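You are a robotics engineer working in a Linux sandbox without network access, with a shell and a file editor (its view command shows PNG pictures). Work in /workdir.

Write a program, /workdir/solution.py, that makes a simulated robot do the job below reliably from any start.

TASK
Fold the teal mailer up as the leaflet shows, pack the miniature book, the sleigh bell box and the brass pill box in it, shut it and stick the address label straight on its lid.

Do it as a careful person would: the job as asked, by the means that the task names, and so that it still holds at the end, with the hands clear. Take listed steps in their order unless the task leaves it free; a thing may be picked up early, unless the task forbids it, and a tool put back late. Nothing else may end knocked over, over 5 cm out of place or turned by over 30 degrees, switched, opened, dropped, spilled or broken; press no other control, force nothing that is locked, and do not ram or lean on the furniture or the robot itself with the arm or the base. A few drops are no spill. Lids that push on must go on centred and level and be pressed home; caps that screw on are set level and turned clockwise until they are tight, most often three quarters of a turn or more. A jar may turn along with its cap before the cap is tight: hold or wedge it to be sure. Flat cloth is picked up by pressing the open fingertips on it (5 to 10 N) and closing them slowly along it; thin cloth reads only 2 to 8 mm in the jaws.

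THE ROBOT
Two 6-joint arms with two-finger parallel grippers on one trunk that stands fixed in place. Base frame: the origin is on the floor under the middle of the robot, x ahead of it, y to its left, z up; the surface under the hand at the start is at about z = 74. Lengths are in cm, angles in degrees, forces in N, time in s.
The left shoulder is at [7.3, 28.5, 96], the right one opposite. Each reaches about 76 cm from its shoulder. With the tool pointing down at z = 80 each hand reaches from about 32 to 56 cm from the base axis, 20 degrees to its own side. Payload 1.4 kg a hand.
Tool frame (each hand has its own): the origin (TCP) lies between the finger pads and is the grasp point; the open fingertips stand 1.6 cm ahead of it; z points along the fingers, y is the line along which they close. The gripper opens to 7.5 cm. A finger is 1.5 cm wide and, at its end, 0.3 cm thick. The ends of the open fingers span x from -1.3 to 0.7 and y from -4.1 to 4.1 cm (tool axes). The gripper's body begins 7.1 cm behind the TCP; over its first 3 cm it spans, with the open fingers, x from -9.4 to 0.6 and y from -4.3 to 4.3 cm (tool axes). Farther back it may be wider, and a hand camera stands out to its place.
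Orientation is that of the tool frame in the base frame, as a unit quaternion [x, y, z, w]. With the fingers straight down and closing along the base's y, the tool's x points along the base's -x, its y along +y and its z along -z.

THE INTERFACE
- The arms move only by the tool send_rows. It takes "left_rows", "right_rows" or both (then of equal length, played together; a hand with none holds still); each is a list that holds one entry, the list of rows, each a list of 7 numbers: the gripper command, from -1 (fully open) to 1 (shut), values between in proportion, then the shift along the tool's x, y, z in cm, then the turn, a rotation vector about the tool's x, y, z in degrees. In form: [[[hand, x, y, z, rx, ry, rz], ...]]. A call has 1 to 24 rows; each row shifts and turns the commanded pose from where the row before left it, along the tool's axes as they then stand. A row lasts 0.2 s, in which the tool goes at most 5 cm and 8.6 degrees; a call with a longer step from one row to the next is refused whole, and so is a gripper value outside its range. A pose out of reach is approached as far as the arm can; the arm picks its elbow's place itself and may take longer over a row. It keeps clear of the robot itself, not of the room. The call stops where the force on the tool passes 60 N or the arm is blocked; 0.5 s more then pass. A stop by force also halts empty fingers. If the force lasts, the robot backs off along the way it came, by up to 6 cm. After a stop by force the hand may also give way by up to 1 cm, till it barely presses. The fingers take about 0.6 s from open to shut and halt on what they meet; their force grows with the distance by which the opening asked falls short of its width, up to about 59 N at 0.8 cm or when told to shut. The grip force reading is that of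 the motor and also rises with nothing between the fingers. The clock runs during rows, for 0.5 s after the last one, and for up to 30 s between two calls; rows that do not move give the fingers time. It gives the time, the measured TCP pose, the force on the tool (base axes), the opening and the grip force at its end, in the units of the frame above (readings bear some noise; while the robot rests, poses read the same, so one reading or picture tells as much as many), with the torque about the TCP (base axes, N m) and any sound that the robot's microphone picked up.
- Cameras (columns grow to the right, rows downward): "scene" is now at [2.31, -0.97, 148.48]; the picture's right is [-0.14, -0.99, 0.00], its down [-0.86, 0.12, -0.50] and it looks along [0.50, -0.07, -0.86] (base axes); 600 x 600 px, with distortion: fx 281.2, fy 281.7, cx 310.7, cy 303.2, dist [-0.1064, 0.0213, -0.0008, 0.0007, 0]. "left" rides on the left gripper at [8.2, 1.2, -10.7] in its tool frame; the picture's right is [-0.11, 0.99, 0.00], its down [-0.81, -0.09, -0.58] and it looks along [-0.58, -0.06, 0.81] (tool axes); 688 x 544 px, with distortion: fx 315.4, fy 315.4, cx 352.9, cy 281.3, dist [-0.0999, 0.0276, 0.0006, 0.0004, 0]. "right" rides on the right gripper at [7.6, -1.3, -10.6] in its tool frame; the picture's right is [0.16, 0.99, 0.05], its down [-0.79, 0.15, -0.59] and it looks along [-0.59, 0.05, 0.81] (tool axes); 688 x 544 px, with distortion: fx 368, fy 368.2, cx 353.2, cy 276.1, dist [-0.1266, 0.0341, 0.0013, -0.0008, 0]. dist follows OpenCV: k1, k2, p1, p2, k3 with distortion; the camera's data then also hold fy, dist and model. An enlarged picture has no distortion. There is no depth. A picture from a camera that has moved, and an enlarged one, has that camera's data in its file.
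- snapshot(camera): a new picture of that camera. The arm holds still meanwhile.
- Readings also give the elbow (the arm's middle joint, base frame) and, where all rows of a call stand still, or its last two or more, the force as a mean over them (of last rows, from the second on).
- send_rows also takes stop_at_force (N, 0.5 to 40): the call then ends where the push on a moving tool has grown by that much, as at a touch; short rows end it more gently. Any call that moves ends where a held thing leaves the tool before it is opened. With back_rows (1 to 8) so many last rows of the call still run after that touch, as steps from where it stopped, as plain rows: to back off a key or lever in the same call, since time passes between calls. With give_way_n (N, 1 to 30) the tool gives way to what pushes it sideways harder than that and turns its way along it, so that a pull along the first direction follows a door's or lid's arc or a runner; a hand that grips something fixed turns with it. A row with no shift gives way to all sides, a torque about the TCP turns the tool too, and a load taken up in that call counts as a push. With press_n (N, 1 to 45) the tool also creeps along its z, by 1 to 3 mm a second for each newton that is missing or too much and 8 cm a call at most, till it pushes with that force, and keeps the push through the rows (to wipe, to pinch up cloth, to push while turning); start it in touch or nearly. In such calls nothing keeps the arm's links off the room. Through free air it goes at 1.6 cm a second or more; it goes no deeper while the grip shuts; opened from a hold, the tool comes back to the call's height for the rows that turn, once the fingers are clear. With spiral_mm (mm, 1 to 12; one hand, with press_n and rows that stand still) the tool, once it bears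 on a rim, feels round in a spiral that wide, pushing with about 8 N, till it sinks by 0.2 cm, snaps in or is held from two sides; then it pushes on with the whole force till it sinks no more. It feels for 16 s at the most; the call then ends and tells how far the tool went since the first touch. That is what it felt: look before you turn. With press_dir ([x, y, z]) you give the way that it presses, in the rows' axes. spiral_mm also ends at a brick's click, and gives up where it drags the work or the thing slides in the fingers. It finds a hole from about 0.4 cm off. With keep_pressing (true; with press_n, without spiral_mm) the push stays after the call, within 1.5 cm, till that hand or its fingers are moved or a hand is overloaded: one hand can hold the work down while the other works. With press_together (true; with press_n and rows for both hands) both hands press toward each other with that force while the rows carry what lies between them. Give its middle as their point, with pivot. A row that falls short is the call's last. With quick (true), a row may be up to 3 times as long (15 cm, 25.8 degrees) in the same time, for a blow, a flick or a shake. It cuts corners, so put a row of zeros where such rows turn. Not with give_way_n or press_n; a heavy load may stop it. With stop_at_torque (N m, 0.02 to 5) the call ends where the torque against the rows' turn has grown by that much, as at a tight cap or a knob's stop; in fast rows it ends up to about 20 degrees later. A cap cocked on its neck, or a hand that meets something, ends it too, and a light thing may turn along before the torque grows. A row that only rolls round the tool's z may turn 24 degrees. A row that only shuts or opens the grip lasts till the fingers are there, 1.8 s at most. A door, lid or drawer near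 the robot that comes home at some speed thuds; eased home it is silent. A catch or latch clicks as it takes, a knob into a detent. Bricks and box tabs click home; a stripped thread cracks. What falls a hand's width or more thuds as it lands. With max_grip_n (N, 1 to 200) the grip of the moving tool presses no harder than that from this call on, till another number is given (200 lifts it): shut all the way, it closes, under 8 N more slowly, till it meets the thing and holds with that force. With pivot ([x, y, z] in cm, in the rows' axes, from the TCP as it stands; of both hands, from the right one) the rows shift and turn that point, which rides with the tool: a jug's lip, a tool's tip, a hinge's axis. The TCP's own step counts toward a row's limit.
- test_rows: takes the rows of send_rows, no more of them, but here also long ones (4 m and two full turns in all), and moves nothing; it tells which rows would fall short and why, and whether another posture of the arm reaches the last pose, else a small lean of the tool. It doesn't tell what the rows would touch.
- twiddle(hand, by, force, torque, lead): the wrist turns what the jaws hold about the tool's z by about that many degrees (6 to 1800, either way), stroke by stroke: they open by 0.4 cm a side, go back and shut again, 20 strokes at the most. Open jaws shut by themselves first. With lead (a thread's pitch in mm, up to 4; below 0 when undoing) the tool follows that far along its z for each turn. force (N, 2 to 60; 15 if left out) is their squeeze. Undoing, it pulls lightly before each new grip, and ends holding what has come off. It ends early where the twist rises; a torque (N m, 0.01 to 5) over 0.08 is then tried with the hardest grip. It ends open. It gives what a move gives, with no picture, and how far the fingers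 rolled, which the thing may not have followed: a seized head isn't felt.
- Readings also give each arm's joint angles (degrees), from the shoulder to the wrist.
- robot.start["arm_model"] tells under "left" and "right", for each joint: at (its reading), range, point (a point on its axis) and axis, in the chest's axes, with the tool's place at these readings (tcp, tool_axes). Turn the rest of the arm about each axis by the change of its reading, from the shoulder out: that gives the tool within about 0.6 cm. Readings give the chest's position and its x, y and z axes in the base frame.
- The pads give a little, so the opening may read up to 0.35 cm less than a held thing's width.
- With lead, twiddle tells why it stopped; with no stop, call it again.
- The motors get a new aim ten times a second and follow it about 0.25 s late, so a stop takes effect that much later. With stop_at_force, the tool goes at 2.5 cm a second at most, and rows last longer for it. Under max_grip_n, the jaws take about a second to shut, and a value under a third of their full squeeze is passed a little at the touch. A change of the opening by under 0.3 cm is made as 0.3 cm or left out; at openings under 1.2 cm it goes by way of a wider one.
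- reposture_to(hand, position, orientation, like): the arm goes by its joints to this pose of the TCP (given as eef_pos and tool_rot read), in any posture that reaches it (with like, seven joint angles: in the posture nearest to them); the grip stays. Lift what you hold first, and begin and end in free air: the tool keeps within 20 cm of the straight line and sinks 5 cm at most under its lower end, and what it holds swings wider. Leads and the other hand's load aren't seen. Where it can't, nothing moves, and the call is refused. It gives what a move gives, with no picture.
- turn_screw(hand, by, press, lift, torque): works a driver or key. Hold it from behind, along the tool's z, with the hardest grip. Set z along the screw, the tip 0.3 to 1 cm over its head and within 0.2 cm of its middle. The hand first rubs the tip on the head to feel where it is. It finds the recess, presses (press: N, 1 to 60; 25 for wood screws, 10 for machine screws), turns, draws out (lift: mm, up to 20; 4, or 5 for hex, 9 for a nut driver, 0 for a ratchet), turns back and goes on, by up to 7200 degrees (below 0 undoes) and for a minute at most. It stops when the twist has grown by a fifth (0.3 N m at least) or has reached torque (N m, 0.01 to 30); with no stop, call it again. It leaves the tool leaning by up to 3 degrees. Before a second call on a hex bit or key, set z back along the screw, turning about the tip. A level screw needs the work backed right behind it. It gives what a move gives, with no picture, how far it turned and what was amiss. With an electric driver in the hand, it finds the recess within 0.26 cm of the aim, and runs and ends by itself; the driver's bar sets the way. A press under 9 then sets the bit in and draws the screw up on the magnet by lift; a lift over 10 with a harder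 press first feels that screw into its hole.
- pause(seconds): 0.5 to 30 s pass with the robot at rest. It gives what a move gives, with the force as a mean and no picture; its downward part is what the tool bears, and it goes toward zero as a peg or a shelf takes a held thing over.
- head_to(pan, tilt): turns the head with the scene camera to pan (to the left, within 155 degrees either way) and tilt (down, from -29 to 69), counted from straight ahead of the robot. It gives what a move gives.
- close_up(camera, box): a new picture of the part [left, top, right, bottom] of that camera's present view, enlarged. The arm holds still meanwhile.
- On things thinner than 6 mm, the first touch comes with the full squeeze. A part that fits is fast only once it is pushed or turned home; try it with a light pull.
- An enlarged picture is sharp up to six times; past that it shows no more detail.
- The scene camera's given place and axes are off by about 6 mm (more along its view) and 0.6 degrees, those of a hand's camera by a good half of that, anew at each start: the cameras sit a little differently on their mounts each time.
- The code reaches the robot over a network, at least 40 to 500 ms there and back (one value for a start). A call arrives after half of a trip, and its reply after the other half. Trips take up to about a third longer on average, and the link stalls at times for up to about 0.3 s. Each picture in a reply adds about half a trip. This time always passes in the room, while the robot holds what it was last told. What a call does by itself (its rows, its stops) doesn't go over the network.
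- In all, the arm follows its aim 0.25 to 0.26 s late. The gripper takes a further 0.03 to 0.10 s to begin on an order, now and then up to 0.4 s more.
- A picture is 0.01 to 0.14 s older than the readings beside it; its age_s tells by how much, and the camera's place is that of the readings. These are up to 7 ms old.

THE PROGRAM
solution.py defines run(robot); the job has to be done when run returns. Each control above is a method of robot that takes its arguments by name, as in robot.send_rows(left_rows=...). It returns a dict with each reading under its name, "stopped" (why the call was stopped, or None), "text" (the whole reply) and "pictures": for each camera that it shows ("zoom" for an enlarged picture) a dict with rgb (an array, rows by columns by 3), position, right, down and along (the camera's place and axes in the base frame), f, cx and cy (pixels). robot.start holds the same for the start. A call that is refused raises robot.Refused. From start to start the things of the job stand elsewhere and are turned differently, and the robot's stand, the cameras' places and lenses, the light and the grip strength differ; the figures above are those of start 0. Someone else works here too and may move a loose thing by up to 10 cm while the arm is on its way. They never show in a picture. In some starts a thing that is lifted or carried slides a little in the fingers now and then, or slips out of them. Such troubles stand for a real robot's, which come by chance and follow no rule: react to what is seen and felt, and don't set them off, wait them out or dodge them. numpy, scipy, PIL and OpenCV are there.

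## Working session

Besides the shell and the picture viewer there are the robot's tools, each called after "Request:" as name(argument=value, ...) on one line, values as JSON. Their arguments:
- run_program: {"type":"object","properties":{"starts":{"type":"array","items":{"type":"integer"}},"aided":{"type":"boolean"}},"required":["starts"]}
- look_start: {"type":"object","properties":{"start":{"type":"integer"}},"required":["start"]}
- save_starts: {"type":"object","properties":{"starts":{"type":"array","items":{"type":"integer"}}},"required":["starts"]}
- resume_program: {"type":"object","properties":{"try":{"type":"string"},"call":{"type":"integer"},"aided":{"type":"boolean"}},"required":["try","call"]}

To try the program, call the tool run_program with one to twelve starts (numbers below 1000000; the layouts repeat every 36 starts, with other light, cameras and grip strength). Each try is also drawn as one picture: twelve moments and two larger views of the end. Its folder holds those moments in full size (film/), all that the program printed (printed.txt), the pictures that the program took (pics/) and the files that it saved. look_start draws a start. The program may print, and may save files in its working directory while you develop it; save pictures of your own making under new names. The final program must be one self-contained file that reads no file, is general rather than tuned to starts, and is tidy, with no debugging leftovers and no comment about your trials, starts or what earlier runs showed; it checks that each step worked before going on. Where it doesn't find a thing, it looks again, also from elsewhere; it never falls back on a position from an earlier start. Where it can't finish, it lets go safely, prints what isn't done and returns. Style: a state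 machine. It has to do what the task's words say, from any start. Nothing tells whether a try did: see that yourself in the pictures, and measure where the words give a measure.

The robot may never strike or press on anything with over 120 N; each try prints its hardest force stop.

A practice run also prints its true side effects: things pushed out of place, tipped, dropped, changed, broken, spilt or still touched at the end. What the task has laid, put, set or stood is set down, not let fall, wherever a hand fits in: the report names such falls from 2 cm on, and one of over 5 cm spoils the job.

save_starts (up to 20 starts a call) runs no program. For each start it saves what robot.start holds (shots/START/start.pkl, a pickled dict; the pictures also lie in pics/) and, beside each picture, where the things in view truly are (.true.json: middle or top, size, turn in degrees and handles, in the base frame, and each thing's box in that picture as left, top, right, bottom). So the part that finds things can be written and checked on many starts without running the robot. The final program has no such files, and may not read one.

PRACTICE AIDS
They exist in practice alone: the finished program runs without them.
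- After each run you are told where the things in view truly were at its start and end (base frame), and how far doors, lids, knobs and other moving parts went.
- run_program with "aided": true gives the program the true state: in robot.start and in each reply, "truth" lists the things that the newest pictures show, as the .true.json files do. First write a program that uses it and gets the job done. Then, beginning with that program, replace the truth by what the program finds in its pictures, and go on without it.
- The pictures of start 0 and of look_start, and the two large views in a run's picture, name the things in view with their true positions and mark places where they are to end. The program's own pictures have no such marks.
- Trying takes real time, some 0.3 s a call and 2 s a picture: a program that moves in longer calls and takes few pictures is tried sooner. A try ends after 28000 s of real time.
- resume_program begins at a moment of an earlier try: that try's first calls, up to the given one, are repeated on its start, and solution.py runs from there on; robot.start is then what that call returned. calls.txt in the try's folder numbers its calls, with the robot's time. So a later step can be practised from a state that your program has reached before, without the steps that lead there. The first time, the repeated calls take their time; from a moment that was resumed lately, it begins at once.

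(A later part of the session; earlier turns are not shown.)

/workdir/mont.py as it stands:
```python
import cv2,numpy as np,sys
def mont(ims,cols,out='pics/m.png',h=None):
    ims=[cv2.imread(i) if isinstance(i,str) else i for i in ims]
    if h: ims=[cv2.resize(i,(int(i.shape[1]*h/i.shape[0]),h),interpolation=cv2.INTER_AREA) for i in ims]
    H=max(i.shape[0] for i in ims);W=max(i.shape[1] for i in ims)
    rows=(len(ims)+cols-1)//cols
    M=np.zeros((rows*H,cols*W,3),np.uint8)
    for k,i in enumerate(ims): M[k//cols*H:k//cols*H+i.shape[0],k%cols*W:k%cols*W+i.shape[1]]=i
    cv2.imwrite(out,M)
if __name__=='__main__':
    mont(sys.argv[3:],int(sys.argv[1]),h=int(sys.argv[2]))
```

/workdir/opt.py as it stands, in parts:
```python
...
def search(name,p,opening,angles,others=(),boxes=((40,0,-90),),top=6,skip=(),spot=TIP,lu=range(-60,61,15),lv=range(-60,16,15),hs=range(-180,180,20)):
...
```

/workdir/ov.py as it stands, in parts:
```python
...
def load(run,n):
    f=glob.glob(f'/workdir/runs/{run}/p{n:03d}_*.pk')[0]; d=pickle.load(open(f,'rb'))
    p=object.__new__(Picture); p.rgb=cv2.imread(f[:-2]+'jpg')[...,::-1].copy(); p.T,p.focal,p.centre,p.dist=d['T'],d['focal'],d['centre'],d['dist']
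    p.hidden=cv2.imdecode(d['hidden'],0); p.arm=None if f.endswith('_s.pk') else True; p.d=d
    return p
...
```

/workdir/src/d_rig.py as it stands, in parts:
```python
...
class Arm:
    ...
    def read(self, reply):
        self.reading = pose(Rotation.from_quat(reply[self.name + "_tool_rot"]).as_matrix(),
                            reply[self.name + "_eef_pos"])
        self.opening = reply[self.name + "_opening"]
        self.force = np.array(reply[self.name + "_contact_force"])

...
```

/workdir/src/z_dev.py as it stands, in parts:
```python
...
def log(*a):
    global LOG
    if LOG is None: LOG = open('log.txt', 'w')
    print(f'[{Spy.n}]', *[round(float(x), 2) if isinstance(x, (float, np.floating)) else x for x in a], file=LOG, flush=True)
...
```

Request:
run_program(starts=[7,34,9,30], aided=true)

```text
start 7: the program ran to its end; ended at 831 s after 384 calls; force stops 0; side effects: none; picture: runs/111_start7/film.png
truly, at the start (base frame, cm): teal mailer middle [28.2, -2.6, 73.2], turned -85.0 degrees; miniature book middle [37.7, -40.1, 74.4], turned -6.0 degrees; teal mailer inside top [28.6, -2.5, 73.3], turned -85.0 degrees; sleigh bell box middle [51.1, -35.2, 74.7], turned -110.0 degrees; brass pill box middle [44.8, -34.2, 74.5], turned 94.0 degrees; address label middle [25.7, 36.3, 80.5], turned -50.0 degrees; mailing carton right flap middle [46.3, 38.8, 82.3], turned to 5.0 degrees (shut -90.0, open 60.0); label feeder middle [28.6, 38.7, 76.8], turned -50.0 degrees; mailing carton front flap middle [55.9, 43.7, 82.8], turned to 6.0 degrees (shut -90.0, open 60.0); mailing carton back flap middle [53.5, 31.0, 82.8], turned to 4.0 degrees (shut -90.0, open 60.0); mailing carton middle [54.7, 37.3, 76.1], turned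 169.0 degrees; mailing carton left flap middle [63.1, 35.7, 82.3], turned to 7.0 degrees (shut -90.0, open 60.0); teal mailer left inner wall middle [26.4, 17.3, 73.2], turned to 0.0 degrees (shut 90.0, open 0.0); order tray middle [44.9, -37.0, 73.7], turned -82.0 degrees; teal mailer left wall top middle [26.7, 13.9, 73.2], turned to 0.0 degrees (shut 90.0, open 0.0); teal mailer left back ear middle [36.0, 10.3, 73.2], turned to 0.0 degrees (shut 90.0, open 0.0)
truly, at the end (base frame, cm): teal mailer middle [36.8, 2.6, 79.0], turned -68.0 degrees; miniature book middle [37.7, -40.1, 74.4], turned -6.0 degrees; teal mailer inside top [36.9, 2.7, 78.6], turned -68.0 degrees; sleigh bell box middle [51.1, -35.2, 74.7], turned -110.0 degrees; brass pill box middle [44.8, -34.2, 74.5], turned 94.0 degrees; address label middle [25.7, 36.3, 80.5], turned -50.0 degrees; label feeder middle [28.6, 38.7, 76.8], turned -50.0 degrees; mailing carton right flap middle [46.3, 38.8, 82.3], turned to 5.0 degrees (shut -90.0, open 60.0); teal mailer left inner wall middle [29.3, 21.1, 79.0], turned to 0.1 degrees (shut 90.0, open 0.0); mailing carton front flap middle [55.9, 43.7, 82.8], turned to 6.0 degrees (shut -90.0, open 60.0); order tray middle [44.9, -37.0, 73.7], turned -82.0 degrees; mailing carton back flap middle [53.5, 31.0, 82.8], turned to 4.0 degrees (shut -90.0, open 60.0); teal mailer left wall top middle [30.6, 17.9, 79.0], turned to 0.2 degrees (shut 90.0, open 0.0); teal mailer left outer wall middle [31.9, 14.7, 79.0], turned to -0.3 degrees (shut 90.0, open 0.0); mailing carton middle [54.7, 37.3, 76.1], turned 169.0 degrees; teal mailer left front ear middle [36.2, 12.2, 83.7], turned to 98.7 degrees (shut 90.0, open 0.0)
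truly, parts that move: mailing carton right flap turns from -90 (shut) to 60 (open) degrees: 5 at the start, 5 to 5 on the way, 5 at the end; mailing carton front flap turns from -90 (shut) to 60 (open) degrees: 6 at the start, 6 to 6 on the way, 6 at the end; mailing carton back flap turns from -90 (shut) to 60 (open) degrees: 4 at the start, 4 to 4 on the way, 4 at the end; mailing carton left flap turns from -90 (shut) to 60 (open) degrees: 7 at the start, 7 to 7 on the way, 7 at the end; teal mailer left inner wall turns from 90 (shut) to 0 (open) degrees: 0 at the start, 0 to 3.8 on the way, 0.1 at the end; teal mailer left wall top turns from 90 (shut) to 0 (open) degrees: 0 at the start, -0.1 to 2.4 on the way, 0.2 at the end; teal mailer left back ear turns from 90 (shut) to 0 (open) degrees: 0 at the start, -2.8 to 163.5 on the way, 96.4 at the end; teal mailer right inner wall turns from 90 (shut) to 0 (open) degrees: 0 at the start, 0 to 29.7 on the way, 14.1 at the end
Trouble trying to roll the right side over: the mailer is lost from sight
Trouble trying to make room for the right side: the mailer is lost from sight
Trouble trying to make room for the right side: the mailer is lost from sight
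Trouble trying to make room for the right side: the mailer is lost from sight
Trouble trying to make room for the right side: the mailer is lost from sight
Not done: make room for the right side

start 34: the program ran to its end; ended at 1222 s after 566 calls; force stops 0; side effects: none; picture: runs/111_start34/film.png
truly, at the start (base frame, cm): teal mailer middle [33.9, -9.7, 74.3], turned -120.0 degrees; miniature book middle [25.3, -53.0, 75.5], turned -149.0 degrees; teal mailer inside top [34.2, -9.9, 74.5], turned -120.0 degrees; sleigh bell box middle [36.9, -45.5, 75.8], turned 108.0 degrees; brass pill box middle [30.9, -48.1, 75.6], turned -131.0 degrees; address label middle [35.8, 23.8, 81.7], turned -127.0 degrees; teal mailer front wall middle [26.0, -5.2, 74.3], turned to 0.0 degrees (shut 90.0, open 0.0); teal mailer right inner wall middle [24.1, -27.0, 74.3], turned to 0.0 degrees (shut 90.0, open 0.0); teal mailer right wall top middle [25.8, -24.0, 74.3], turned to 0.0 degrees (shut 90.0, open 0.0); teal mailer left front ear middle [32.1, 5.3, 74.3], turned to -0.0 degrees (shut 90.0, open 0.0); teal mailer right outer wall middle [27.5, -21.0, 74.3], turned to -0.0 degrees (shut 90.0, open 0.0); teal mailer right back ear middle [35.7, -24.6, 74.3], turned to 0.0 degrees (shut 90.0, open 0.0); teal mailer left outer wall middle [40.3, 1.6, 74.3], turned to -0.0 degrees (shut 90.0, open 0.0); teal mailer right front ear middle [20.2, -15.8, 74.3], turned to -0.0 degrees (shut 90.0, open 0.0); teal mailer left wall top middle [42.0, 4.7, 74.3], turned to 0.0 degrees (shut 90.0, open 0.0); teal mailer right lid wing middle [44.1, -28.2, 74.3], turned to 0.0 degrees (shut 90.0, open 0.0)
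truly, at the end (base frame, cm): teal mailer middle [39.5, -22.8, 74.3], turned -91.0 degrees; miniature book middle [25.3, -53.0, 75.5], turned -149.0 degrees; teal mailer inside top [39.9, -22.8, 74.5], turned -91.0 degrees; sleigh bell box middle [36.9, -45.5, 75.8], turned 108.0 degrees; brass pill box middle [30.9, -48.1, 75.6], turned -131.0 degrees; address label middle [35.8, 23.8, 81.7], turned -127.0 degrees; teal mailer right lid wing middle [45.2, -34.0, 86.4], turned to 5.5 degrees (shut 90.0, open 0.0); order tray middle [30.6, -50.2, 74.8], turned -51.0 degrees; teal mailer right wall top middle [39.3, -32.3, 80.6], turned to 91.3 degrees (shut 90.0, open 0.0); teal mailer right front ear middle [36.0, -32.2, 77.3], turned to 89.5 degrees (shut 90.0, open 0.0); teal mailer right outer wall middle [39.3, -32.6, 77.5], turned to 89.6 degrees (shut 90.0, open 0.0); teal mailer right inner wall middle [39.3, -31.9, 77.5], turned to 88.0 degrees (shut 90.0, open 0.0); teal mailer tuck flap middle [45.9, -22.9, 94.9], turned to 1.0 degrees (shut 90.0, open 0.0); teal mailer right back ear middle [42.6, -32.4, 77.4], turned to 89.5 degrees (shut 90.0, open 0.0); teal mailer lid middle [45.7, -22.9, 86.4], turned to -0.2 degrees (shut 90.0, open 0.0); teal mailer front wall middle [33.6, -22.6, 77.4], turned to 90.5 degrees (shut 90.0, open 0.0)
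truly, parts that move: teal mailer front wall turns from 90 (shut) to 0 (open) degrees: 0 at the start, 0 to 135.5 on the way, 90.5 at the end; teal mailer right inner wall turns from 90 (shut) to 0 (open) degrees: 0 at the start, 0 to 120.5 on the way, 88 at the end; teal mailer right wall top turns from 90 (shut) to 0 (open) degrees: 0 at the start, 0 to 92.6 on the way, 91.3 at the end; teal mailer left front ear turns from 90 (shut) to 0 (open) degrees: -0 at the start, -2.2 to 149.7 on the way, 72.9 at the end; teal mailer right outer wall turns from 90 (shut) to 0 (open) degrees: -0 at the start, -0.4 to 90.5 on the way, 89.6 at the end; teal mailer right back ear turns from 90 (shut) to 0 (open) degrees: 0 at the start, -5 to 159.1 on the way, 89.5 at the end; teal mailer left outer wall turns from 90 (shut) to 0 (open) degrees: -0 at the start, -7 to 13.6 on the way, 0.1 at the end; teal mailer right front ear turns from 90 (shut) to 0 (open) degrees: -0 at the start, -2.2 to 163.2 on the way, 89.5 at the end
Trouble trying to fold the left ears in: a move was cut short (out of reach)
Not done: bend the left side up

start 9: the program ran to its end; ended at 1365 s after 685 calls; force stops 0; side effects: none; picture: runs/111_start9/film.png
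truly, at the start (base frame, cm): teal mailer middle [37.5, 16.5, 74.2], turned -110.0 degrees; miniature book middle [31.4, -16.7, 75.5], turned 145.0 degrees; teal mailer inside top [37.9, 16.4, 74.3], turned -110.0 degrees; sleigh bell box middle [43.0, -25.0, 75.7], turned 149.0 degrees; brass pill box middle [38.2, -19.5, 75.6], turned -13.0 degrees; address label middle [30.4, 53.8, 81.5], turned -59.0 degrees; teal mailer front wall middle [29.0, 19.5, 74.2], turned to 0.0 degrees (shut 90.0, open 0.0); teal mailer right inner wall middle [30.8, -2.2, 74.2], turned to 0.0 degrees (shut 90.0, open 0.0); teal mailer left front ear middle [33.2, 30.9, 74.2], turned to -0.0 degrees (shut 90.0, open 0.0); teal mailer right wall top middle [32.0, 1.0, 74.2], turned to 0.0 degrees (shut 90.0, open 0.0); teal mailer left outer wall middle [41.9, 28.7, 74.2], turned to -0.0 degrees (shut 90.0, open 0.0); teal mailer right outer wall middle [33.2, 4.3, 74.2], turned to -0.0 degrees (shut 90.0, open 0.0); teal mailer left wall top middle [43.1, 32.0, 74.2], turned to 0.0 degrees (shut 90.0, open 0.0); teal mailer right front ear middle [25.1, 8.1, 74.2], turned to -0.0 degrees (shut 90.0, open 0.0); order tray middle [36.9, -21.0, 74.7], turned -123.0 degrees; teal mailer left inner wall middle [44.2, 35.3, 74.2], turned to 0.0 degrees (shut 90.0, open 0.0)
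truly, at the end (base frame, cm): teal mailer middle [40.1, 4.8, 74.2], turned -89.0 degrees; address label middle [40.3, 5.1, 80.4], turned -89.0 degrees; label feeder middle [33.5, 55.7, 77.8], turned -59.0 degrees; mailing carton right flap middle [48.4, 52.3, 83.4], turned to 5.1 degrees (shut -90.0, open 60.0); mailing carton back flap middle [53.1, 41.9, 83.5], turned to 27.8 degrees (shut -90.0, open 60.0); mailing carton front flap middle [58.8, 54.9, 83.8], turned to 6.1 degrees (shut -90.0, open 60.0); mailing carton middle [56.2, 48.9, 77.2], turned 156.0 degrees; order tray middle [37.7, -20.6, 74.7], turned -123.0 degrees; mailing carton left flap middle [64.1, 45.4, 83.4], turned to 8.7 degrees (shut -90.0, open 60.0); teal mailer left wall top middle [40.0, 14.3, 80.5], turned to 93.0 degrees (shut 90.0, open 0.0); teal mailer left front ear middle [36.7, 14.3, 77.2], turned to 89.7 degrees (shut 90.0, open 0.0); teal mailer left outer wall middle [40.0, 14.7, 77.4], turned to 89.6 degrees (shut 90.0, open 0.0); teal mailer left inner wall middle [40.0, 14.0, 77.4], turned to 86.3 degrees (shut 90.0, open 0.0); teal mailer left lid wing middle [40.1, 13.4, 77.9], turned to 92.3 degrees (shut 90.0, open 0.0)
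truly, parts that move: teal mailer front wall turns from 90 (shut) to 0 (open) degrees: 0 at the start, 0 to 135.3 on the way, 89.4 at the end; teal mailer right inner wall turns from 90 (shut) to 0 (open) degrees: 0 at the start, 0 to 104 on the way, 85.2 at the end; teal mailer left front ear turns from 90 (shut) to 0 (open) degrees: -0 at the start, -2 to 159.5 on the way, 89.7 at the end; teal mailer right wall top turns from 90 (shut) to 0 (open) degrees: 0 at the start, 0 to 98 on the way, 94.1 at the end; teal mailer left outer wall turns from 90 (shut) to 0 (open) degrees: -0 at the start, -0.8 to 90.5 on the way, 89.6 at the end; teal mailer right outer wall turns from 90 (shut) to 0 (open) degrees: -0 at the start, -0.6 to 90.5 on the way, 89.6 at the end; teal mailer left wall top turns from 90 (shut) to 0 (open) degrees: 0 at the start, -0.2 to 98 on the way, 93 at the end; teal mailer right front ear turns from 90 (shut) to 0 (open) degrees: -0 at the start, -2 to 156.3 on the way, 89.5 at the end
Trouble trying to pack the sleigh bell box: the sleigh bell box is not to be seen

start 30: the program ran to its end; ended at 1501 s after 764 calls; force stops 0; side effects: none; picture: runs/111_start30/film.png
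truly, at the start (base frame, cm): teal mailer middle [46.1, 16.1, 74.9], turned -76.0 degrees; miniature book middle [51.2, -30.6, 76.2], turned -57.0 degrees; teal mailer inside top [46.4, 16.2, 75.1], turned -76.0 degrees; sleigh bell box middle [42.7, -18.9, 76.4], turned -75.0 degrees; brass pill box middle [46.9, -25.6, 76.2], turned 125.0 degrees; address label middle [32.1, 45.2, 82.3], turned -84.0 degrees; label feeder middle [35.8, 45.5, 78.5], turned -84.0 degrees; teal mailer right front ear middle [40.4, 2.1, 74.9], turned to -0.0 degrees (shut 90.0, open 0.0); order tray middle [46.4, -25.3, 75.4], turned 30.0 degrees; teal mailer left inner wall middle [41.2, 35.4, 74.9], turned to 0.0 degrees (shut 90.0, open 0.0); teal mailer right inner wall middle [50.9, -3.3, 74.9], turned to 0.0 degrees (shut 90.0, open 0.0); teal mailer left wall top middle [42.0, 32.0, 74.9], turned to 0.0 degrees (shut 90.0, open 0.0); teal mailer right wall top middle [50.1, 0.1, 74.9], turned to 0.0 degrees (shut 90.0, open 0.0); teal mailer left front ear middle [34.5, 25.6, 74.9], turned to -0.0 degrees (shut 90.0, open 0.0); teal mailer right outer wall middle [49.2, 3.5, 74.9], turned to -0.0 degrees (shut 90.0, open 0.0); teal mailer left outer wall middle [42.9, 28.7, 74.9], turned to -0.0 degrees (shut 90.0, open 0.0)
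truly, at the end (base frame, cm): teal mailer middle [45.6, 3.2, 74.9], turned -103.0 degrees; address label middle [45.3, 3.4, 81.2], turned -104.0 degrees; label feeder middle [35.8, 45.6, 78.5], turned -84.0 degrees; mailing carton front flap middle [59.1, 50.0, 84.5], turned to 6.0 degrees (shut -90.0, open 60.0); order tray middle [46.2, -25.4, 75.4], turned 31.0 degrees; mailing carton right flap middle [63.4, 39.4, 83.9], turned to 22.7 degrees (shut -90.0, open 60.0); mailing carton left flap middle [67.4, 56.9, 84.1], turned to 7.0 degrees (shut -90.0, open 60.0)
truly, parts that move: teal mailer right front ear turns from 90 (shut) to 0 (open) degrees: -0 at the start, -8.1 to 138.8 on the way, 89.5 at the end; teal mailer left inner wall turns from 90 (shut) to 0 (open) degrees: 0 at the start, 0 to 107.9 on the way, 86.2 at the end; teal mailer right inner wall turns from 90 (shut) to 0 (open) degrees: 0 at the start, 0 to 108.5 on the way, 85.6 at the end; teal mailer left wall top turns from 90 (shut) to 0 (open) degrees: 0 at the start, 0 to 98 on the way, 93.1 at the end; teal mailer right wall top turns from 90 (shut) to 0 (open) degrees: 0 at the start, 0 to 97.7 on the way, 93.8 at the end; teal mailer left front ear turns from 90 (shut) to 0 (open) degrees: -0 at the start, -8.1 to 159.9 on the way, 89.5 at the end; teal mailer right outer wall turns from 90 (shut) to 0 (open) degrees: -0 at the start, -0 to 90.4 on the way, 89.6 at the end; teal mailer left outer wall turns from 90 (shut) to 0 (open) degrees: -0 at the start, -1.3 to 90.4 on the way, 89.6 at the end
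Trouble trying to roll the right side over: the front and back walls do not stand upright
```

```bash
cd /workdir; ./ls_ 111; grep -h 'clicks\|palm' runs/111_start*/log.txt | cut -c1-130; grep -v '^[0-9]* (' all.txt | awk -F: '{c[$1]++; l[$1]=$0} END{for(k in c) print c[k], l[k]}' | sort -rn | cut -c1-150; grep -c '^[0-9]* (' all.txt
```

```text
== runs/111_start30
[264] STATE fold the right ears in 1
[356] TROUBLE [first_side:1590, press_ears:1527] the front and back walls do not stand upright
[364] STATE roll the right side over 1
[392] TEXT [heard: click, click]
[451] TEXT [heard: click, click]
[604] STATE fold the left wing 1
[624] STATE fold the left wing 2
[764] END cpu 47.89
== runs/111_start34
[287] TEXT ["left hand out of reach, row 18 (row 18: the arm would meet the robots body; short by 0.6 cm and 1.0 degrees)"]
[287] TROUBLE [fold_ears:1466, push_ear:1455, swing:956, follow:473] a move was cut short (out of reach)
[304] STATE fold the left ears in 1
[383] TEXT [stopped in row 3 (right hand): the held thing left the tool; the commanded pose is now the measured one]
[419] STATE roll the right side over 1
[461] TEXT [heard: click, click]
[502] STATE bend the left side up 1
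[521] STATE bend the left side up 2
[548] STATE bend the left side up 3
[566] END cpu 40.56
== runs/111_start7
[322] TEXT [the left forearm leant on something, up to 11 N]
[323] TEXT [the left forearm leant on something, up to 8 N]
[326] TEXT [the left forearm leant on something, up to 6 N]
[328] TEXT [the left forearm leant on something, up to 5 N]
[330] TEXT [the left forearm leant on something, up to 4 N]
[342] TEXT [the left forearm leant on something, up to 7 N]
[356] TROUBLE [first_side:1592, seat:1611, look_at_side:1478, look:990] the mailer is lost from sight
[362] TROUBLE [slide_box:1638, work_place:1278, look:990] the mailer is lost from sight
[365] STATE make room for the right side 1
[368] TROUBLE [slide_box:1638, work_place:1278, look:990] the mailer is lost from sight
[371] STATE make room for the right side 2
[374] TROUBLE [slide_box:1638, work_place:1278, look:990] the mailer is lost from sight
[377] STATE make room for the right side 3
[380] TROUBLE [slide_box:1638, work_place:1278, look:990] the mailer is lost from sight
[384] END cpu 28.88
== runs/111_start9
[337] TEXT [heard: click, click]
[395] TEXT [heard: click, click]
[453] TROUBLE [pack:1750, spot:1667] the sleigh bell box is not to be seen
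[456] STATE pack the sleigh bell box 1
[685] END cpu 43.08
[398] clicks 2
[456] clicks 2
[395] palm 4 [ 9.7 -5.3  7.4] FEl=65 Tr=62 Ir=118 @42.3,-12.3,-90 tilt1 | [9.7 0.  0.5] [ -0.4  26.  -35.2] 0.85
[397] palm 11 [ 9.7 -5.4  7.2] FEl=64 Tr=63 Ir=117 @42.4,-12.3,-90 tilt1 | [ 9.8 -0.1  0.3] [ -0.2  27.2 -42.9] 0.85
[399] palm 18 [ 9.6 -5.4  7.2] FEl=64 Tr=64 Ir=116 @42.4,-12.3,-90 tilt1 | [ 9.7 -0.2  0.3] [ -0.   29.2 -51.7] 0.85
[414] clicks 0
[449] palm 4 [ 9.8 -5.8  7. ] FEl=60 Tr=78 Ir=102 @42.3,-12.4,-89 | [ 9.8 -0.4  0.2] [ -0.2  24.1 -33.9] 0.95
[451] palm 11 [ 9.8 -5.9  6.8] FEl=60 Tr=78 Ir=102 @42.3,-12.4,-89 | [ 9.8 -0.6 -0. ] [  0.   25.3 -41.6] 0.95
[453] palm 18 [ 9.8 -6.   6.7] FEl=60 Tr=78 Ir=102 @42.3,-12.4,-89 | [ 9.8 -0.6 -0.1] [  0.2  27.3 -50.3] 0.95
[464] clicks 2
[337] palm 4 [10.  -3.4  6.3] front=74 FEl=164 BEl=118 Or=27 Tr=81 Ir=24 @40.6,6.8,-93 | [10.3  2.7  0.1] [-1.   0.6 -3.2] 0.0
[339] palm 11 [10.1 -3.5  6.2] front=74 FEl=165 BEl=118 Or=26 Tr=83 Ir=23 @40.5,6.8,-93 | [10.3  2.6  0. ] [ -0.9   2.6 -10.7] 0.0
[341] palm 18 [10.1 -3.6  6. ] front=74 FEl=165 BEl=118 Or=26 Ir=21 @40.5,6.8,-93 | [10.4  2.6 -0.1] [ -0.7   3.7 -17.6] 0.0
[343] clicks 2
[400] clicks 2
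36    shut the lid: hh=0.9(body/carr:1878)
36    e left side over: card=-0.4(Lcarr/Il:1582)
36     right side over: card=-0.4(Rcarr/Ir:1582)
19    label on the lid: hh=0.6(body/cam:2017)
3    the left ears in: fix=-0.2(lcam/feeder:1457)
1    he right side up: fix=-0.1(rfing/tray:1487)
36
```

```bash
cd /workdir && ./ly 111_start7 236 358 170 | grep -v 'pin before\|\] shut\|sight' | cut -c1-165; ls runs/111_start7/p3[2-5]*_s.jpg
```

```text
[249] LOOK [40.4 -1.6] -90.4 front=76 back=72 FEr=98 BEr=92 557/581 back:0/3 @39.6,-2.2,-90
[250] STATE make room for the left ears 
[252] STATE fold the left ears in 
[260] pinned | [3. -1.7 -0.5] [-0.1 0.3 -26.7] 5.05
[274] LOOK [40.4 -1.6] -90.3 front=75 back=69 FEl=92 BEl=98 548/592 back:2/16 @39.6,-2.3,-90
[275] STATE make room for the right side 
[277] STATE bend the right side up 
[278] LOOK [40.4 -1.6] -90.3 Or=-1 Tr=1 Ir=1 544/591 @39.6,-2.3,-90
[286] under front=70 back=69 @39.4,-2.0,-91 tilt6 | [22.1 -0.4 0.7] [-0.3 -0. 0.6] 0.0
[289] bent front=76 back=69 Tr=6 Ir=6 Wr=3 @39.2,-1.3,-88 tilt1 | [9. -0.1 10.7] [0.1 -0.5 0.2] 0.0
[294] LOOK [40.2 -1.4] -89.9 Or=40 Tr=6 Ir=-1 561/600 @39.4,-2.0,-90
[295] STATE roll the right side over 
[296] LOOK [40.2 -1.4] -89.9 FEl=92 BEl=97 FEr=98 BEr=92 561/605 @39.4,-2.0,-90
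[297] LOOK [40.2 -1.4] -89.8 front=74 back=69 553/604 back:2/16 @39.4,-2.0,-90
[301] pressed 16 front=81 back=80 @39.4,-2.0,-90 | [-7.3 0. 5.9] [-0.8 -0.6 -14.9] 3.81
[304] tipshift [0.09 -0.1 0.17] [-0.1 0.04 0.04]
[304] LOOK [40.3 -1.4] -89.7 front=80 back=81 559/653 @39.4,-2.0,-90
[306] pressed 25 front=86 back=85 @39.5,-2.0,-90 | [-7.1 -0.2 5.3] [-1.8 0.1 -23.7] 3.06
[309] tipshift [0.26 -0.07 0.07] [-0.06 0.02 0.05]
[309] LOOK [40.3 -1.3] -89.7 front=85 back=86 490/612 @39.5,-2.0,-90
[311] pressed 27 FEl=116 BEl=123 @39.6,-0.9,-89 | [-7.1 -0.3 4.5] [-3.8 -0.8 -23.9] 2.62
[314] tipshift [0.18 -0.02 0.03] [-0.05 0. 0.05]
[314] LOOK [40.5 -0.2] -88.6 front=92 back=93 446/558 @39.6,-0.9,-89
[316] pressed 22 FEl=120 BEl=130 @39.8,0.1,-87 | [-6.5 -0.1 4.9] [-7.3 -1.4 -17.8] 3.18
[319] tipshift [0.25 0.01 0.05] [-0.04 0.02 0.05]
[319] LOOK [40.7 0.8] -86.8 front=91 back=92 451/582 @39.8,0.1,-87
[322] TEXT ['the left forearm leant on something, up to 11 N']
[323] TEXT ['the left forearm leant on something, up to 8 N']
[325] rolling front=74 FEl=164 BEl=118 Or=63 Tr=3 @40.5,6.6,-93 | [9.6 -1.7 4.5] [0.1 -0.4 0.8] 3.45
[326] TEXT ['the left forearm leant on something, up to 6 N']
[327] 135 front=74 FEl=164 BEl=118 Or=43 Tr=24 Ir=30 @40.6,6.7,-93 | [10.9 -1.8 3.2] [-2.9 0.6 -1.6] 3.1
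[328] TEXT ['the left forearm leant on something, up to 5 N']
[329] low front=74 FEl=164 BEl=118 Or=16 Tr=80 Ir=25 @40.6,6.8,-93 | [11.8 -1.8 0.4] [-4.6 0.9 -3.4] 3.6
[330] TEXT ['the left forearm leant on something, up to 4 N']
[331] squeezed front=74 FEl=164 BEl=118 Or=30 Tr=64 Ir=20 @40.6,6.8,-93 | [10.7 -1.2 0.5] [-0.8 0.2 0.1] 0.0
[335] leaned front=74 FEl=164 BEl=118 Or=35 Tr=71 Ir=22 @40.6,6.8,-93 | [9.7 2.9 1.1] [-0.4 1.8 -1.6] 0.0
[337] palm 4 [10. -3.4 6.3] front=74 FEl=164 BEl=118 Or=27 Tr=81 Ir=24 @40.6,6.8,-93 | [10.3 2.7 0.1] [-1. 0.6 -3.2] 0.0
[339] palm 11 [10.1 -3.5 6.2] front=74 FEl=165 BEl=118 Or=26 Tr=83 Ir=23 @40.5,6.8,-93 | [10.3 2.6 0. ] [-0.9 2.6 -10.7] 0.0
[341] palm 18 [10.1 -3.6 6. ] front=74 FEl=165 BEl=118 Or=26 Ir=21 @40.5,6.8,-93 | [10.4 2.6 -0.1] [-0.7 3.7 -17.6] 0.0
[342] TEXT ['the left forearm leant on something, up to 7 N']
[354] LOOK [48.3 -2.1] -62.3 Or=0 Tr=0 Ir=0 31/548 Or:0/23 Tr:0/2 Ir:0/27 @36.8,2.6,-68 tilt83
[356] LOOK [35.8 2.8] -71.9 Or=75 Tr=25 Ir=5 45/543 Or:1/16 Ir:9/29 @36.8,2.6,-68 tilt83
runs/111_start7/p325_s.jpg
runs/111_start7/p327_s.jpg
runs/111_start7/p329_s.jpg
runs/111_start7/p331_s.jpg
runs/111_start7/p335_s.jpg
runs/111_start7/p337_s.jpg
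runs/111_start7/p339_s.jpg
runs/111_start7/p341_s.jpg
runs/111_start7/p346_s.jpg
runs/111_start7/p347_s.jpg
runs/111_start7/p348_s.jpg
runs/111_start7/p354_s.jpg
runs/111_start7/p355_s.jpg
runs/111_start7/p356_s.jpg
```

```bash
cd /workdir && python3 mont.py 3 420 runs/111_start7/p{306,311,316,325}_s.jpg runs/111_start7/p{308,313}_l.jpg; sed -n '318,324p' runs/111_start7/calls.txt | cut -c1-200
```

```text
318 710.0 s snapshot
319 710.7 s snapshot
320 713.9 s send_rows
321 717.3 s send_rows
322 723.7 s send_rows
323 727.5 s send_rows
324 730.3 s send_rows
```

View /workdir/pics/m.png

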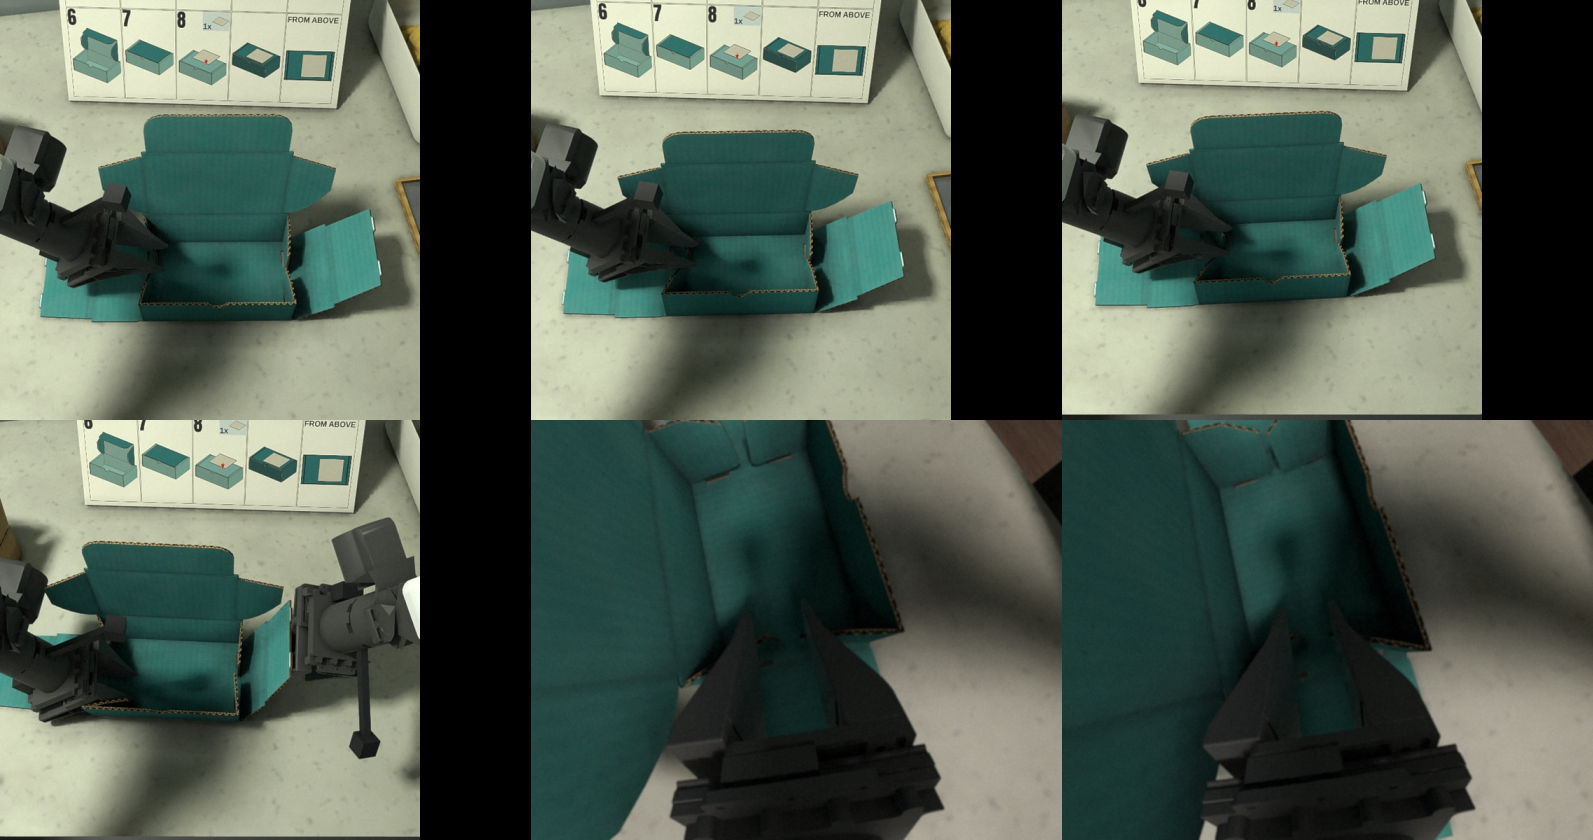

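```bash
cd /workdir && ./ly 111_start34 352 566 150 | grep -v 'pin before\|\] shut\|sight\|tipshift\|palm'; for s in 9 30; do echo; grep -E 'pressed|squeezed|leaned|LOOK.*front=.*back=[0-9]* [0-9]' runs/111_start$s/log.txt | awk '{n=substr($1,2)+0} n>295' | sed -E 's/\| true.*@/@/; s/ +/ /g; s/\[ /[/g' | cut -c1-130; done
```

```text
[357] LOOK [42. -12.1] -89.1 Or=38 Tr=5 Ir=-1 522/552 @42.5,-12.2,-89
[358] STATE roll the right side over 
[359] LOOK [42. -12.1] -89.0 FEl=88 BEl=92 FEr=97 BEr=93 520/552 @42.5,-12.2,-89
[360] LOOK [42. -12.1] -89.0 front=71 back=71 517/552 back:3/15 @42.5,-12.2,-89
[364] pressed 16 front=82 back=78 @42.5,-12.2,-89 | [-8.3 -0.3 5.2] [1.7 -0.2 -15. ] 3.6
[367] LOOK [42. -12.1] -89.1 front=82 back=78 750/869 back:11/30 @42.5,-12.2,-89
[369] pressed 26 front=82 back=85 @42.5,-12.2,-89 | [-8.5 -1.1 4. ] [0.8 0.1 -24.2] 2.82
[372] LOOK [42. -12.] -89.0 front=82 back=85 637/795 back:13/41 @42.5,-12.2,-89
[374] pressed 27 @42.5,-12.2,-89 tilt1 | [-8.7 -1. 3.9] [1.3 0.6 -26. ] 2.24
[377] LOOK [42.1 -12. ] -88.7 front=86 back=88 559/772 back:12/41 @42.5,-12.2,-89 tilt1
[382] rolling Or=80 Tr=61 Ir=59 @42.4,-12.2,-90 | [9.2 -0.3 5.4] [0.6 -2.3 0.1] 3.47
[383] TEXT ['stopped in row 3 (right hand): the held thing left the tool; the commanded pose is now the measured one']
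[385] 135 Tr=48 @42.4,-12.2,-90 | [8.7 -0.6 4.2] [-0.3 0.4 -3.1] 3.13
[387] low Tr=44 Ir=111 @42.4,-12.2,-89 | [8.4 -0.1 1.1] [-0. -0.2 -2.4] 3.47
[389] squeezed FEl=64 Tr=59 Ir=120 @42.4,-12.3,-90 tilt1 | [9.5 -0.1 1.2] [0.2 -0.3 -1. ] 0.85
[393] leaned FEl=65 Tr=61 Ir=119 @42.3,-12.3,-90 tilt1 | [9.8 0.2 0.8] [-0.4 22.3 -25.9] 0.85
[414] LOOK [41.8 -12.2] -89.2 Or=50 Tr=65 Ir=47 264/526 @42.3,-12.3,-90
[414] clicks 0
[415] STATE make room for the right side 
[417] STATE bend the right side up 
[418] LOOK [41.8 -12.2] -89.2 Or=49 Tr=66 Ir=46 278/531 @42.3,-12.3,-90
[419] STATE roll the right side over 1
[420] LOOK [41.8 -12.2] -89.3 FEl=78 BEl=85 FEr=104 BEr=91 304/535 FEr:4/11 @42.3,-12.3,-90
[421] LOOK [41.8 -12.2] -89.2 front=80 back=80 513/566 back:3/23 @42.3,-12.3,-90
[425] pressed 16 back=82 @42.3,-12.3,-90 | [-8.7 -0.3 5.3] [1.1 0.1 -14.9] 4.79
[428] LOOK [41.8 -12.1] -89.1 front=88 back=83 629/780 back:5/18 @42.3,-12.3,-90
[430] pressed 19 @42.3,-12.3,-90 tilt1 | [-8.9 -0.7 5.1] [1.8 0.5 -18.6] 4.42
[433] LOOK [41.9 -12.1] -88.7 front=86 back=87 510/749 back:0/17 @42.3,-12.3,-90 tilt1
[437] rolling Tr=44 Ir=70 @42.3,-12.3,-89 tilt2 | [6.2 -0.6 6.4] [-1.8 0.3 -0.3] 7.45
[439] 135 Tr=55 @42.3,-12.3,-90 | [8.6 -0.8 4. ] [-0.2 0.1 -2. ] 3.03
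[441] low Tr=59 @42.3,-12.3,-90 | [8.4 -0.6 0.7] [0.3 -0. -1.1] 3.6
[443] squeezed FEl=63 Tr=66 Ir=114 @42.2,-12.4,-90 tilt1 | [9.6 -0.7 0.9] [0.7 0.3 -0.6] 0.88
[447] leaned FEl=60 Tr=77 Ir=103 @42.3,-12.4,-89 | [9.8 -0.3 0.5] [-0.1 20. -24.4] 0.95
[461] TEXT ['heard: click, click']
[464] LOOK [42.6 -12.4] -85.1 Or=92 Tr=4 Ir=68 453/511 Or:1/3 @43.0,-12.6,-85
[464] clicks 2
[465] STATE make room for the left side 
[475] STATE bend the left side up 
[476] LOOK [42.1 -23. ] -89.7 Ol=-1 Tl=2 Il=1 443/518 @42.4,-23.2,-90
[483] under @41.8,-23.2,-90 tilt4 | [-21.8 -0.3 1. ] [0.1 0. -0.1] 0.0
[486] bent @41.4,-24.0,-92 | [-8.7 -0.3 10.9] [0. -0. -0.] 0.0
[491] LOOK [41.2 -23.7] -91.0 Ol=0 Tl=3 Il=20 436/513 @41.5,-23.9,-91
[492] STATE make room for the left side 
[502] STATE bend the left side up 1
[503] LOOK [40.9 -22. ] -90.3 Ol=0 Tl=3 Il=20 435/513 @41.2,-22.2,-91
[510] under Tl=22 @40.7,-22.4,-91 tilt4 | [-21.9 -0.2 0.9] [0.3 -0. 0.2] 0.0
[513] bent @40.2,-23.0,-92 | [-8.5 -0.4 11. ] [0.2 0.1 -0.1] 0.0
[518] LOOK [39.9 -22.6] -91.3 Ol=0 Tl=4 Il=21 425/503 @40.3,-22.8,-92
[519] STATE make room for the left side 
[521] STATE bend the left side up 2
[522] LOOK [40. -22.6] -91.3 Ol=-0 Tl=8 Il=17 424/501 @40.3,-22.8,-92
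[529] under Tl=24 @39.5,-22.9,-92 tilt4 | [-21.7 -0.2 1.1] [-0.1 -0.3 0.4] 0.0
[532] bent @39.3,-23.4,-93 | [-8.5 -0.4 11. ] [0.2 0.1 -0. ] 0.0
[537] LOOK [39. -23.2] -92.3 Ol=0 Tl=4 Il=22 422/499 @39.3,-23.4,-93
[538] STATE make room for the left side 
[548] STATE bend the left side up 3
[549] LOOK [40. -22.] -90.0 Ol=0 Tl=8 Il=18 426/500 @40.3,-22.2,-90
[556] under Tl=25 @39.6,-22.4,-91 tilt4 | [-21.8 -0.3 1.1] [1.2 0.4 -0.5] 0.0
[559] bent @39.5,-22.8,-91 | [-8.5 -0.3 11. ] [-0.2 -0.1 0.1] 0.0
[564] LOOK [39.1 -22.6] -90.9 Ol=0 Tl=6 Il=20 418/497 @39.5,-22.8,-91
[566] END cpu 40.56

[311] LOOK [39.8 12.9] -88.5 front=75 back=70 572/601 @40.0,12.9,-89
[315] pressed 16 front=83 back=79 @40.0,12.9,-89 | [-7.5 -0.1 5.7] [-0.1 0. -14.9] 4.03
[318] LOOK [39.8 12.9] -88.5 front=83 back=79 606/675 @40.0,12.9,-89
[320] pressed 24 back=86 @40.0,12.9,-89 | [-7.7 -0.2 5.3] [1.1 0.6 -24.2] 3.01
[323] LOOK [39.8 12.9] -88.5 front=87 back=86 540/633 @40.0,12.9,-89
[334] squeezed Tr=76 Ir=104 @40.1,12.9,-89 | [9.5 -0.5 0.5] [0.8 0.1 0.9] 0.9
[338] leaned Tr=81 Ir=99 @40.7,13.2,-85 | [9.4 1.9 1.1] [-0.9 6.3 -3.9] 0.96
[392] squeezed Tl=73 Il=107 Tr=81 Ir=98 @40.1,2.7,-90 | [-9.4 -0.4 0.9] [-0.6 -0.3 0.1] 0.9
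[396] leaned Tr=81 Ir=98 @40.3,2.6,-91 | [-9.4 1.5 0.9] [0.7 10. -10.4] 0.94

[349] LOOK [43.8 15.6] -90.4 front=75 back=54 535/568 @43.8,15.9,-90
[353] pressed 16 front=86 back=56 @43.1,16.0,-88 | [-8.1 -0.1 4.4] [1.2 -0.2 -13.3] 2.26
[356] LOOK [43.1 15.7] -88.8 front=85 back=58 525/574 @43.1,16.0,-88
[366] LOOK [43. 15.7] -88.4 front=82 back=57 518/550 @43.0,16.0,-88
[370] pressed 16 front=82 back=78 @43.2,16.1,-88 | [-7.8 0.2 5.5] [1.1 0. -15.4] 3.25
[373] LOOK [43.1 15.8] -88.6 front=82 back=80 521/603 back:9/29 @43.2,16.1,-88
[375] pressed 25 back=85 @43.2,16.1,-88 | [-7.7 -0.1 4.9] [1.4 0.9 -24.4] 2.29
[378] LOOK [43.1 15.8] -88.6 front=86 back=86 476/570 back:2/37 @43.2,16.1,-88
[389] squeezed Tr=72 Ir=108 @43.0,15.6,-88 | [9.6 -0.7 0.6] [0.9 0.3 0.2] 0.9
[393] leaned Tr=80 Ir=100 @43.6,15.8,-85 | [9.2 1.9 1. ] [-0.5 5.3 -2.5] 0.96
[448] squeezed Tl=72 Il=108 Tr=81 Ir=99 @43.0,0.2,-91 | [-9.2 -0.6 0.8] [-1.3 0.1 0.3] 0.9
[452] leaned Tl=82 Il=98 Tr=81 Ir=98 @43.7,-0.2,-94 | [-8.9 2.1 1.1] [-0.4 6.5 -5.2] 0.96
```

```bash
cd /workdir && ./ly 111_start30 222 300 150 | grep -v 'pin before\|\] shut\|sight\|tipshift\|palm'; ./ly 111_start30 562 764 170 | grep -v 'pin before\|\] shut\|sight\|tipshift\|steer\|peel [0-9]'
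```

```text
[228] STATE fold the right ears in 
[236] pinned | [-2.6 -1.8 -0.6] [-0.2 0.3 -26.3] 4.99
[250] LOOK [44.6 12.8] -90.8 front=75 back=43 FEr=81 BEr=72 523/565 @44.7,13.1,-90
[251] STATE make room for the right ears 
[264] STATE fold the right ears in 1
[272] pinned | [-2.5 -1.7 -0.6] [-0.2 0.2 -26.1] 4.99
[281] LOOK [44.3 12.8] -90.9 front=75 back=47 FEr=82 BEr=81 515/562 @44.4,13.2,-90
[282] STATE make room for the left ears 
[294] STATE fold the left ears in 
[563] pinned | [-9.3 -2.6 5.6] [-0.2 -0. -25.5] 0.0
[572] over lid=-6 Tr=81 Ir=98 Wr=159 @43.3,4.8,-92 | [5. 4.6 12.6] [-0.7 2.5 -1.5] 0.0
[578] LOOK [43.2 4.5] -92.0 lid=-2 Wr=92 350/471 lid:2/27 @43.3,4.8,-92
[579] STATE fold the left wing 
[580] LOOK [43.2 4.5] -92.0 lid=-2 Wl=1 352/466 lid:2/27 @43.3,4.8,-92
[588] pinned | [9.4 -2.7 5. ] [2.5 -0.9 -23. ] 0.0
[597] over lid=-3 Wl=127 Wr=91 @44.5,4.0,-100 | [-5.1 5. 12.8] [1.5 2.8 -1.3] 0.0
[603] LOOK [44.3 3.8] -100.2 lid=-2 Wl=74 354/469 lid:11/28 @44.5,4.0,-100
[604] STATE fold the left wing 1
[605] LOOK [44.4 3.8] -100.2 lid=-2 Wl=74 354/464 lid:9/28 @44.5,4.0,-100
[613] pinned | [9.7 -2.7 4.8] [3.5 -1.3 -22.2] 0.0
[617] over lid=-4 Wl=140 Wr=91 @45.0,3.5,-104 | [-5.1 4.9 12.8] [1.3 2.8 -1.3] 0.0
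[623] LOOK [44.9 3.3] -104.4 lid=-4 Wl=84 328/441 @45.0,3.5,-104
[624] STATE fold the left wing 2
[625] LOOK [44.9 3.3] -104.4 lid=-5 Wl=83 323/433 @45.0,3.5,-104
[633] pinned | [9.8 -2.7 4.8] [3.5 -1.2 -21.9] 0.0
[637] over lid=-4 Wl=150 Wr=91 @45.2,3.3,-106 | [-4.9 4.9 12.9] [0.9 2.8 -1.1] 0.0
[643] LOOK [45.1 3. ] -106.6 lid=-6 Wl=90 333/431 @45.2,3.3,-106
[644] STATE fold the tuck flap 
[645] LOOK [45.1 3. ] -106.6 tuck=6 337/430 @45.2,3.3,-106
[653] pinned | [-9.4 -2.6 5.9] [0.7 0.5 -26.7] 0.0
[659] bent lid=-8 tuck=88 Wl=88 Wr=91 @45.3,3.2,-106 | [2. 5.4 17.7] [1. 3. 0.4] 0.23
[663] LOOK [45.2 3. ] -106.2 tuck=48 384/483 @45.3,3.2,-106
[664] STATE lower the lid 
[668] lowered lid=70 tuck=48 Wl=88 Wr=91 @45.3,3.2,-106 | [-0.8 -3. 9.6] [0.1 -1.1 -2.2] 0.0
[671] LOOK [45.1 2.9] -106.2 lid=34 313/441 lid:0/3 @45.3,3.2,-106
[672] STATE shut the lid 
[712] teal above 0.0 lid=86 tuck=93 Wr=91 @45.4,3.1,-105
[714] STATE turn the box to the label 
[716] label [32.16 44.82 83.54] -84.0 0.69 [(32.1, 45.2, 82.3, -84.0, 0)]
[716] pinch (0, -1, 60, 0) 1.4
[717] STATE peel the label 
[718] label [32.16 44.82 83.54] -84.0 0.68 [(32.1, 45.2, 82.3, -84.0, 0)]
[721] label [32.15 44.89 83.54] -83.5 0.45
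[721] pinch (0, -1, 60, 0) 1.4
[724] scooped Wl=89 @45.4,3.1,-105 | [-40.5 -24.8 9.6] [-0.8 2.4 -1.5] 7.51
[725] nip -1.71 0.74 0.0
[730] peeled 196.0 88.0 [(30.5, 44.9, 89.2, -89.0, 68)] [(35.8, 45.6, 78.5, -84.0, 0)]
[731] STATE lay the label on the lid 
[736] laid lid=87 tuck=92 Wr=91 @45.9,3.1,-104 | [-3.3 -1.8 7.9] [0.9 2.1 -3.2] 0.0
[736] [(45.7, 3.0, 83.0, -105.0, 3)]
[736] hold 3.59 [0. 0.64 -0.77] [-0.71 -0.54 -0.45]
[739] held lid=90 tuck=90 Wr=91 @45.8,3.2,-104 | [-0.1 2.4 6.6] [-0. -0.1 -7.5] 0.0
[739] [(45.6, 3.1, 82.6, -105.0, 1)]
[741] off lid=91 tuck=88 Wl=89 Wr=91 @45.6,3.2,-103 | [-3.4 -6.5 11.3] [0.6 1.7 -1.6] 2.87
[741] [(45.3, 3.4, 81.2, -104.0, 2)]
[746] on lid [-0.01 -0.6 6.61] -1.0 0.7 [(45.3, 3.4, 81.2, -104.0, 2)]
[747] STATE press the label down straight 
[749] on lid [-0.01 -0.6 6.61] -1.0 0.7 [(45.3, 3.4, 81.2, -104.0, 2)]
[759] on lid [-0.01 -0.6 6.61] -1.0 0.7 [(45.3, 3.4, 81.2, -104.0, 2)]
[762] teal above 0.0 lid=91 tuck=88 Wl=89 Wr=91 @45.6,3.2,-103
[764] END cpu 47.89
```

```bash
cd /workdir && cat > moved.py <<'EOF'
"""moved.py run_start ... : when bystanders moved"""
import sys,glob,pickle,re
for r in sys.argv[1:]:
    print(r); last={}
    states=[(int(m[1]),m[2]) for m in re.finditer(r'\[(\d+)\] STATE (.*)',open(f'runs/{r}/log.txt').read())]
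    for f in sorted(glob.glob(f'runs/{r}/p*.pk')):
        n=int(re.search(r'/p(\d+)_',f)[1])
        for t in pickle.load(open(f,'rb'))['truth'] or []:
            k=t['name']
            if k.startswith(('teal','mini','sleigh','brass','address')): continue
            v=(t['now'],) if 'now' in t else (*t['centre'][:2],t['yaw'])
            if k in last and max(abs(a-b)/s for a,b,s in zip(v,last[k][0],(3,) if len(v)==1 else (.5,.5,3)))>1:
                print('  ',k,last[k][0],'->',v,f'calls {last[k][1]}..{n}',[s for m,s in states if m<n][-1]); last[k]=(v,n)
            last[k]=(last.get(k,(v,))[0],n)
EOF
python3 moved.py 111_start{7,9,30,34}; grep -n 'CARTON\b' src/*.py | head; sed -n '/^def find_carton/,/^def /p' src/e_vision.py | head -20; head -8 runs/111_start{9,30}/log.txt | cut -c1-200; ./ly 111_start30 190 228 150 | grep -v 'pin before\|\] shut\|sight'
```

```text
111_start7
111_start9
   mailing carton back flap (4.0,) -> (27.8,) calls 265..288 fold the left ears in 
   order tray (36.9, -21.0, -123.0) -> (37.7, -20.6, -123.0) calls 486..489 pack the book 
111_start30
   mailing carton right flap (5.0,) -> (22.7,) calls 293..316 fold the left ears in 
111_start34
src/e_vision.py:326:CARTON = np.vstack([block((-8.4, 8.4), (-6.4, 6.4), (0,)), block((-8.8, 8.8), (-6.8, 6.8), (12.2,))])
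src/e_vision.py:381:    rough, _ = match_sketch(picture, brown, [(1.0, CARTON)], near, 24, 0.6, range(0, 180, 15))
src/e_vision.py:382:    return match_sketch(picture, brown, [(1.0, CARTON)], rough, 4, 0.3, range(0, 180, 5))
src/f_job.py:146:            self.fixtures["carton"] = T, CARTON
def find_carton(picture, near):
    """The pose of the open brown carton, and how well it matches."""
    brown = coloured(picture, BROWN)
    rough, _ = match_sketch(picture, brown, [(1.0, CARTON)], near, 24, 0.6, range(0, 180, 15))
    return match_sketch(picture, brown, [(1.0, CARTON)], rough, 4, 0.3, range(0, 180, 5))
==> runs/111_start9/log.txt <==
[0] STATE find the blank 
[1] anchor left [ 27.9   47.2  102.99]
[2] anchored [ 27.92  47.18 102.99]
[2] anchor right [ 27.99 -47.07 102.96]
[3] anchored [ 27.96 -47.18 102.96]
[6] blank [37.17 16.38 73.98] -109.24 459 473.0  @37.5,16.5,-110
[7] STATE survey the table 
[8] {'tray': (array([ 36.5, -21.2]), 60), 'carton': (array([56.1, 48.8]), 155)} 0.67 [(36.9, -21.0, 74.7, -123.0, 0)]

==> runs/111_start30/log.txt <==
[0] STATE find the blank 
[1] anchor left [ 28.1   47.04 102.95]
[2] anchored [ 28.09  46.99 103.05]
[2] anchor right [ 27.82 -46.88 102.99]
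[3] anchored [ 27.79 -46.93 103.01]
[6] blank [45.88 15.71 76.04] -76.3 419 423.0  @46.1,16.1,-76
[7] STATE survey the table 
[8] {'tray': (array([ 45.7, -25.5]), 30), 'carton': (array([65.8, 48.1]), 70)} 0.6 [(46.4, -25.3, 75.4, 30.0, 0)]
[194] 78 front=82 back=80 Wr=14 @45.9,12.0,-87 | [12. 6.4 10. ] [0.8 -3.6 4.8] 0.26
[205] pinned | [-21.9 -1.4 -0.6] [0.1 -0.2 -29.3] 7.51
[208] 139 Wr=-18 @43.6,11.7,-93 tilt1 | [11.5 -4.9 7.5] [2.4 -0.1 -0. ] 0.26
[215] LOOK [44.1 11.4] -91.5 front=82 back=75 Wr=4 522/548 @44.2,11.7,-91
[216] STATE make room for the right ears 
[228] STATE fold the right ears in Traceback (most recent call last):
  File "/workdir/moved.py", line 11, in <module>
    v=(t['now'],) if 'now' in t else (*t['centre'][:2],t['yaw'])
                                                       ~^^^^^^^
KeyError: 'yaw'
```

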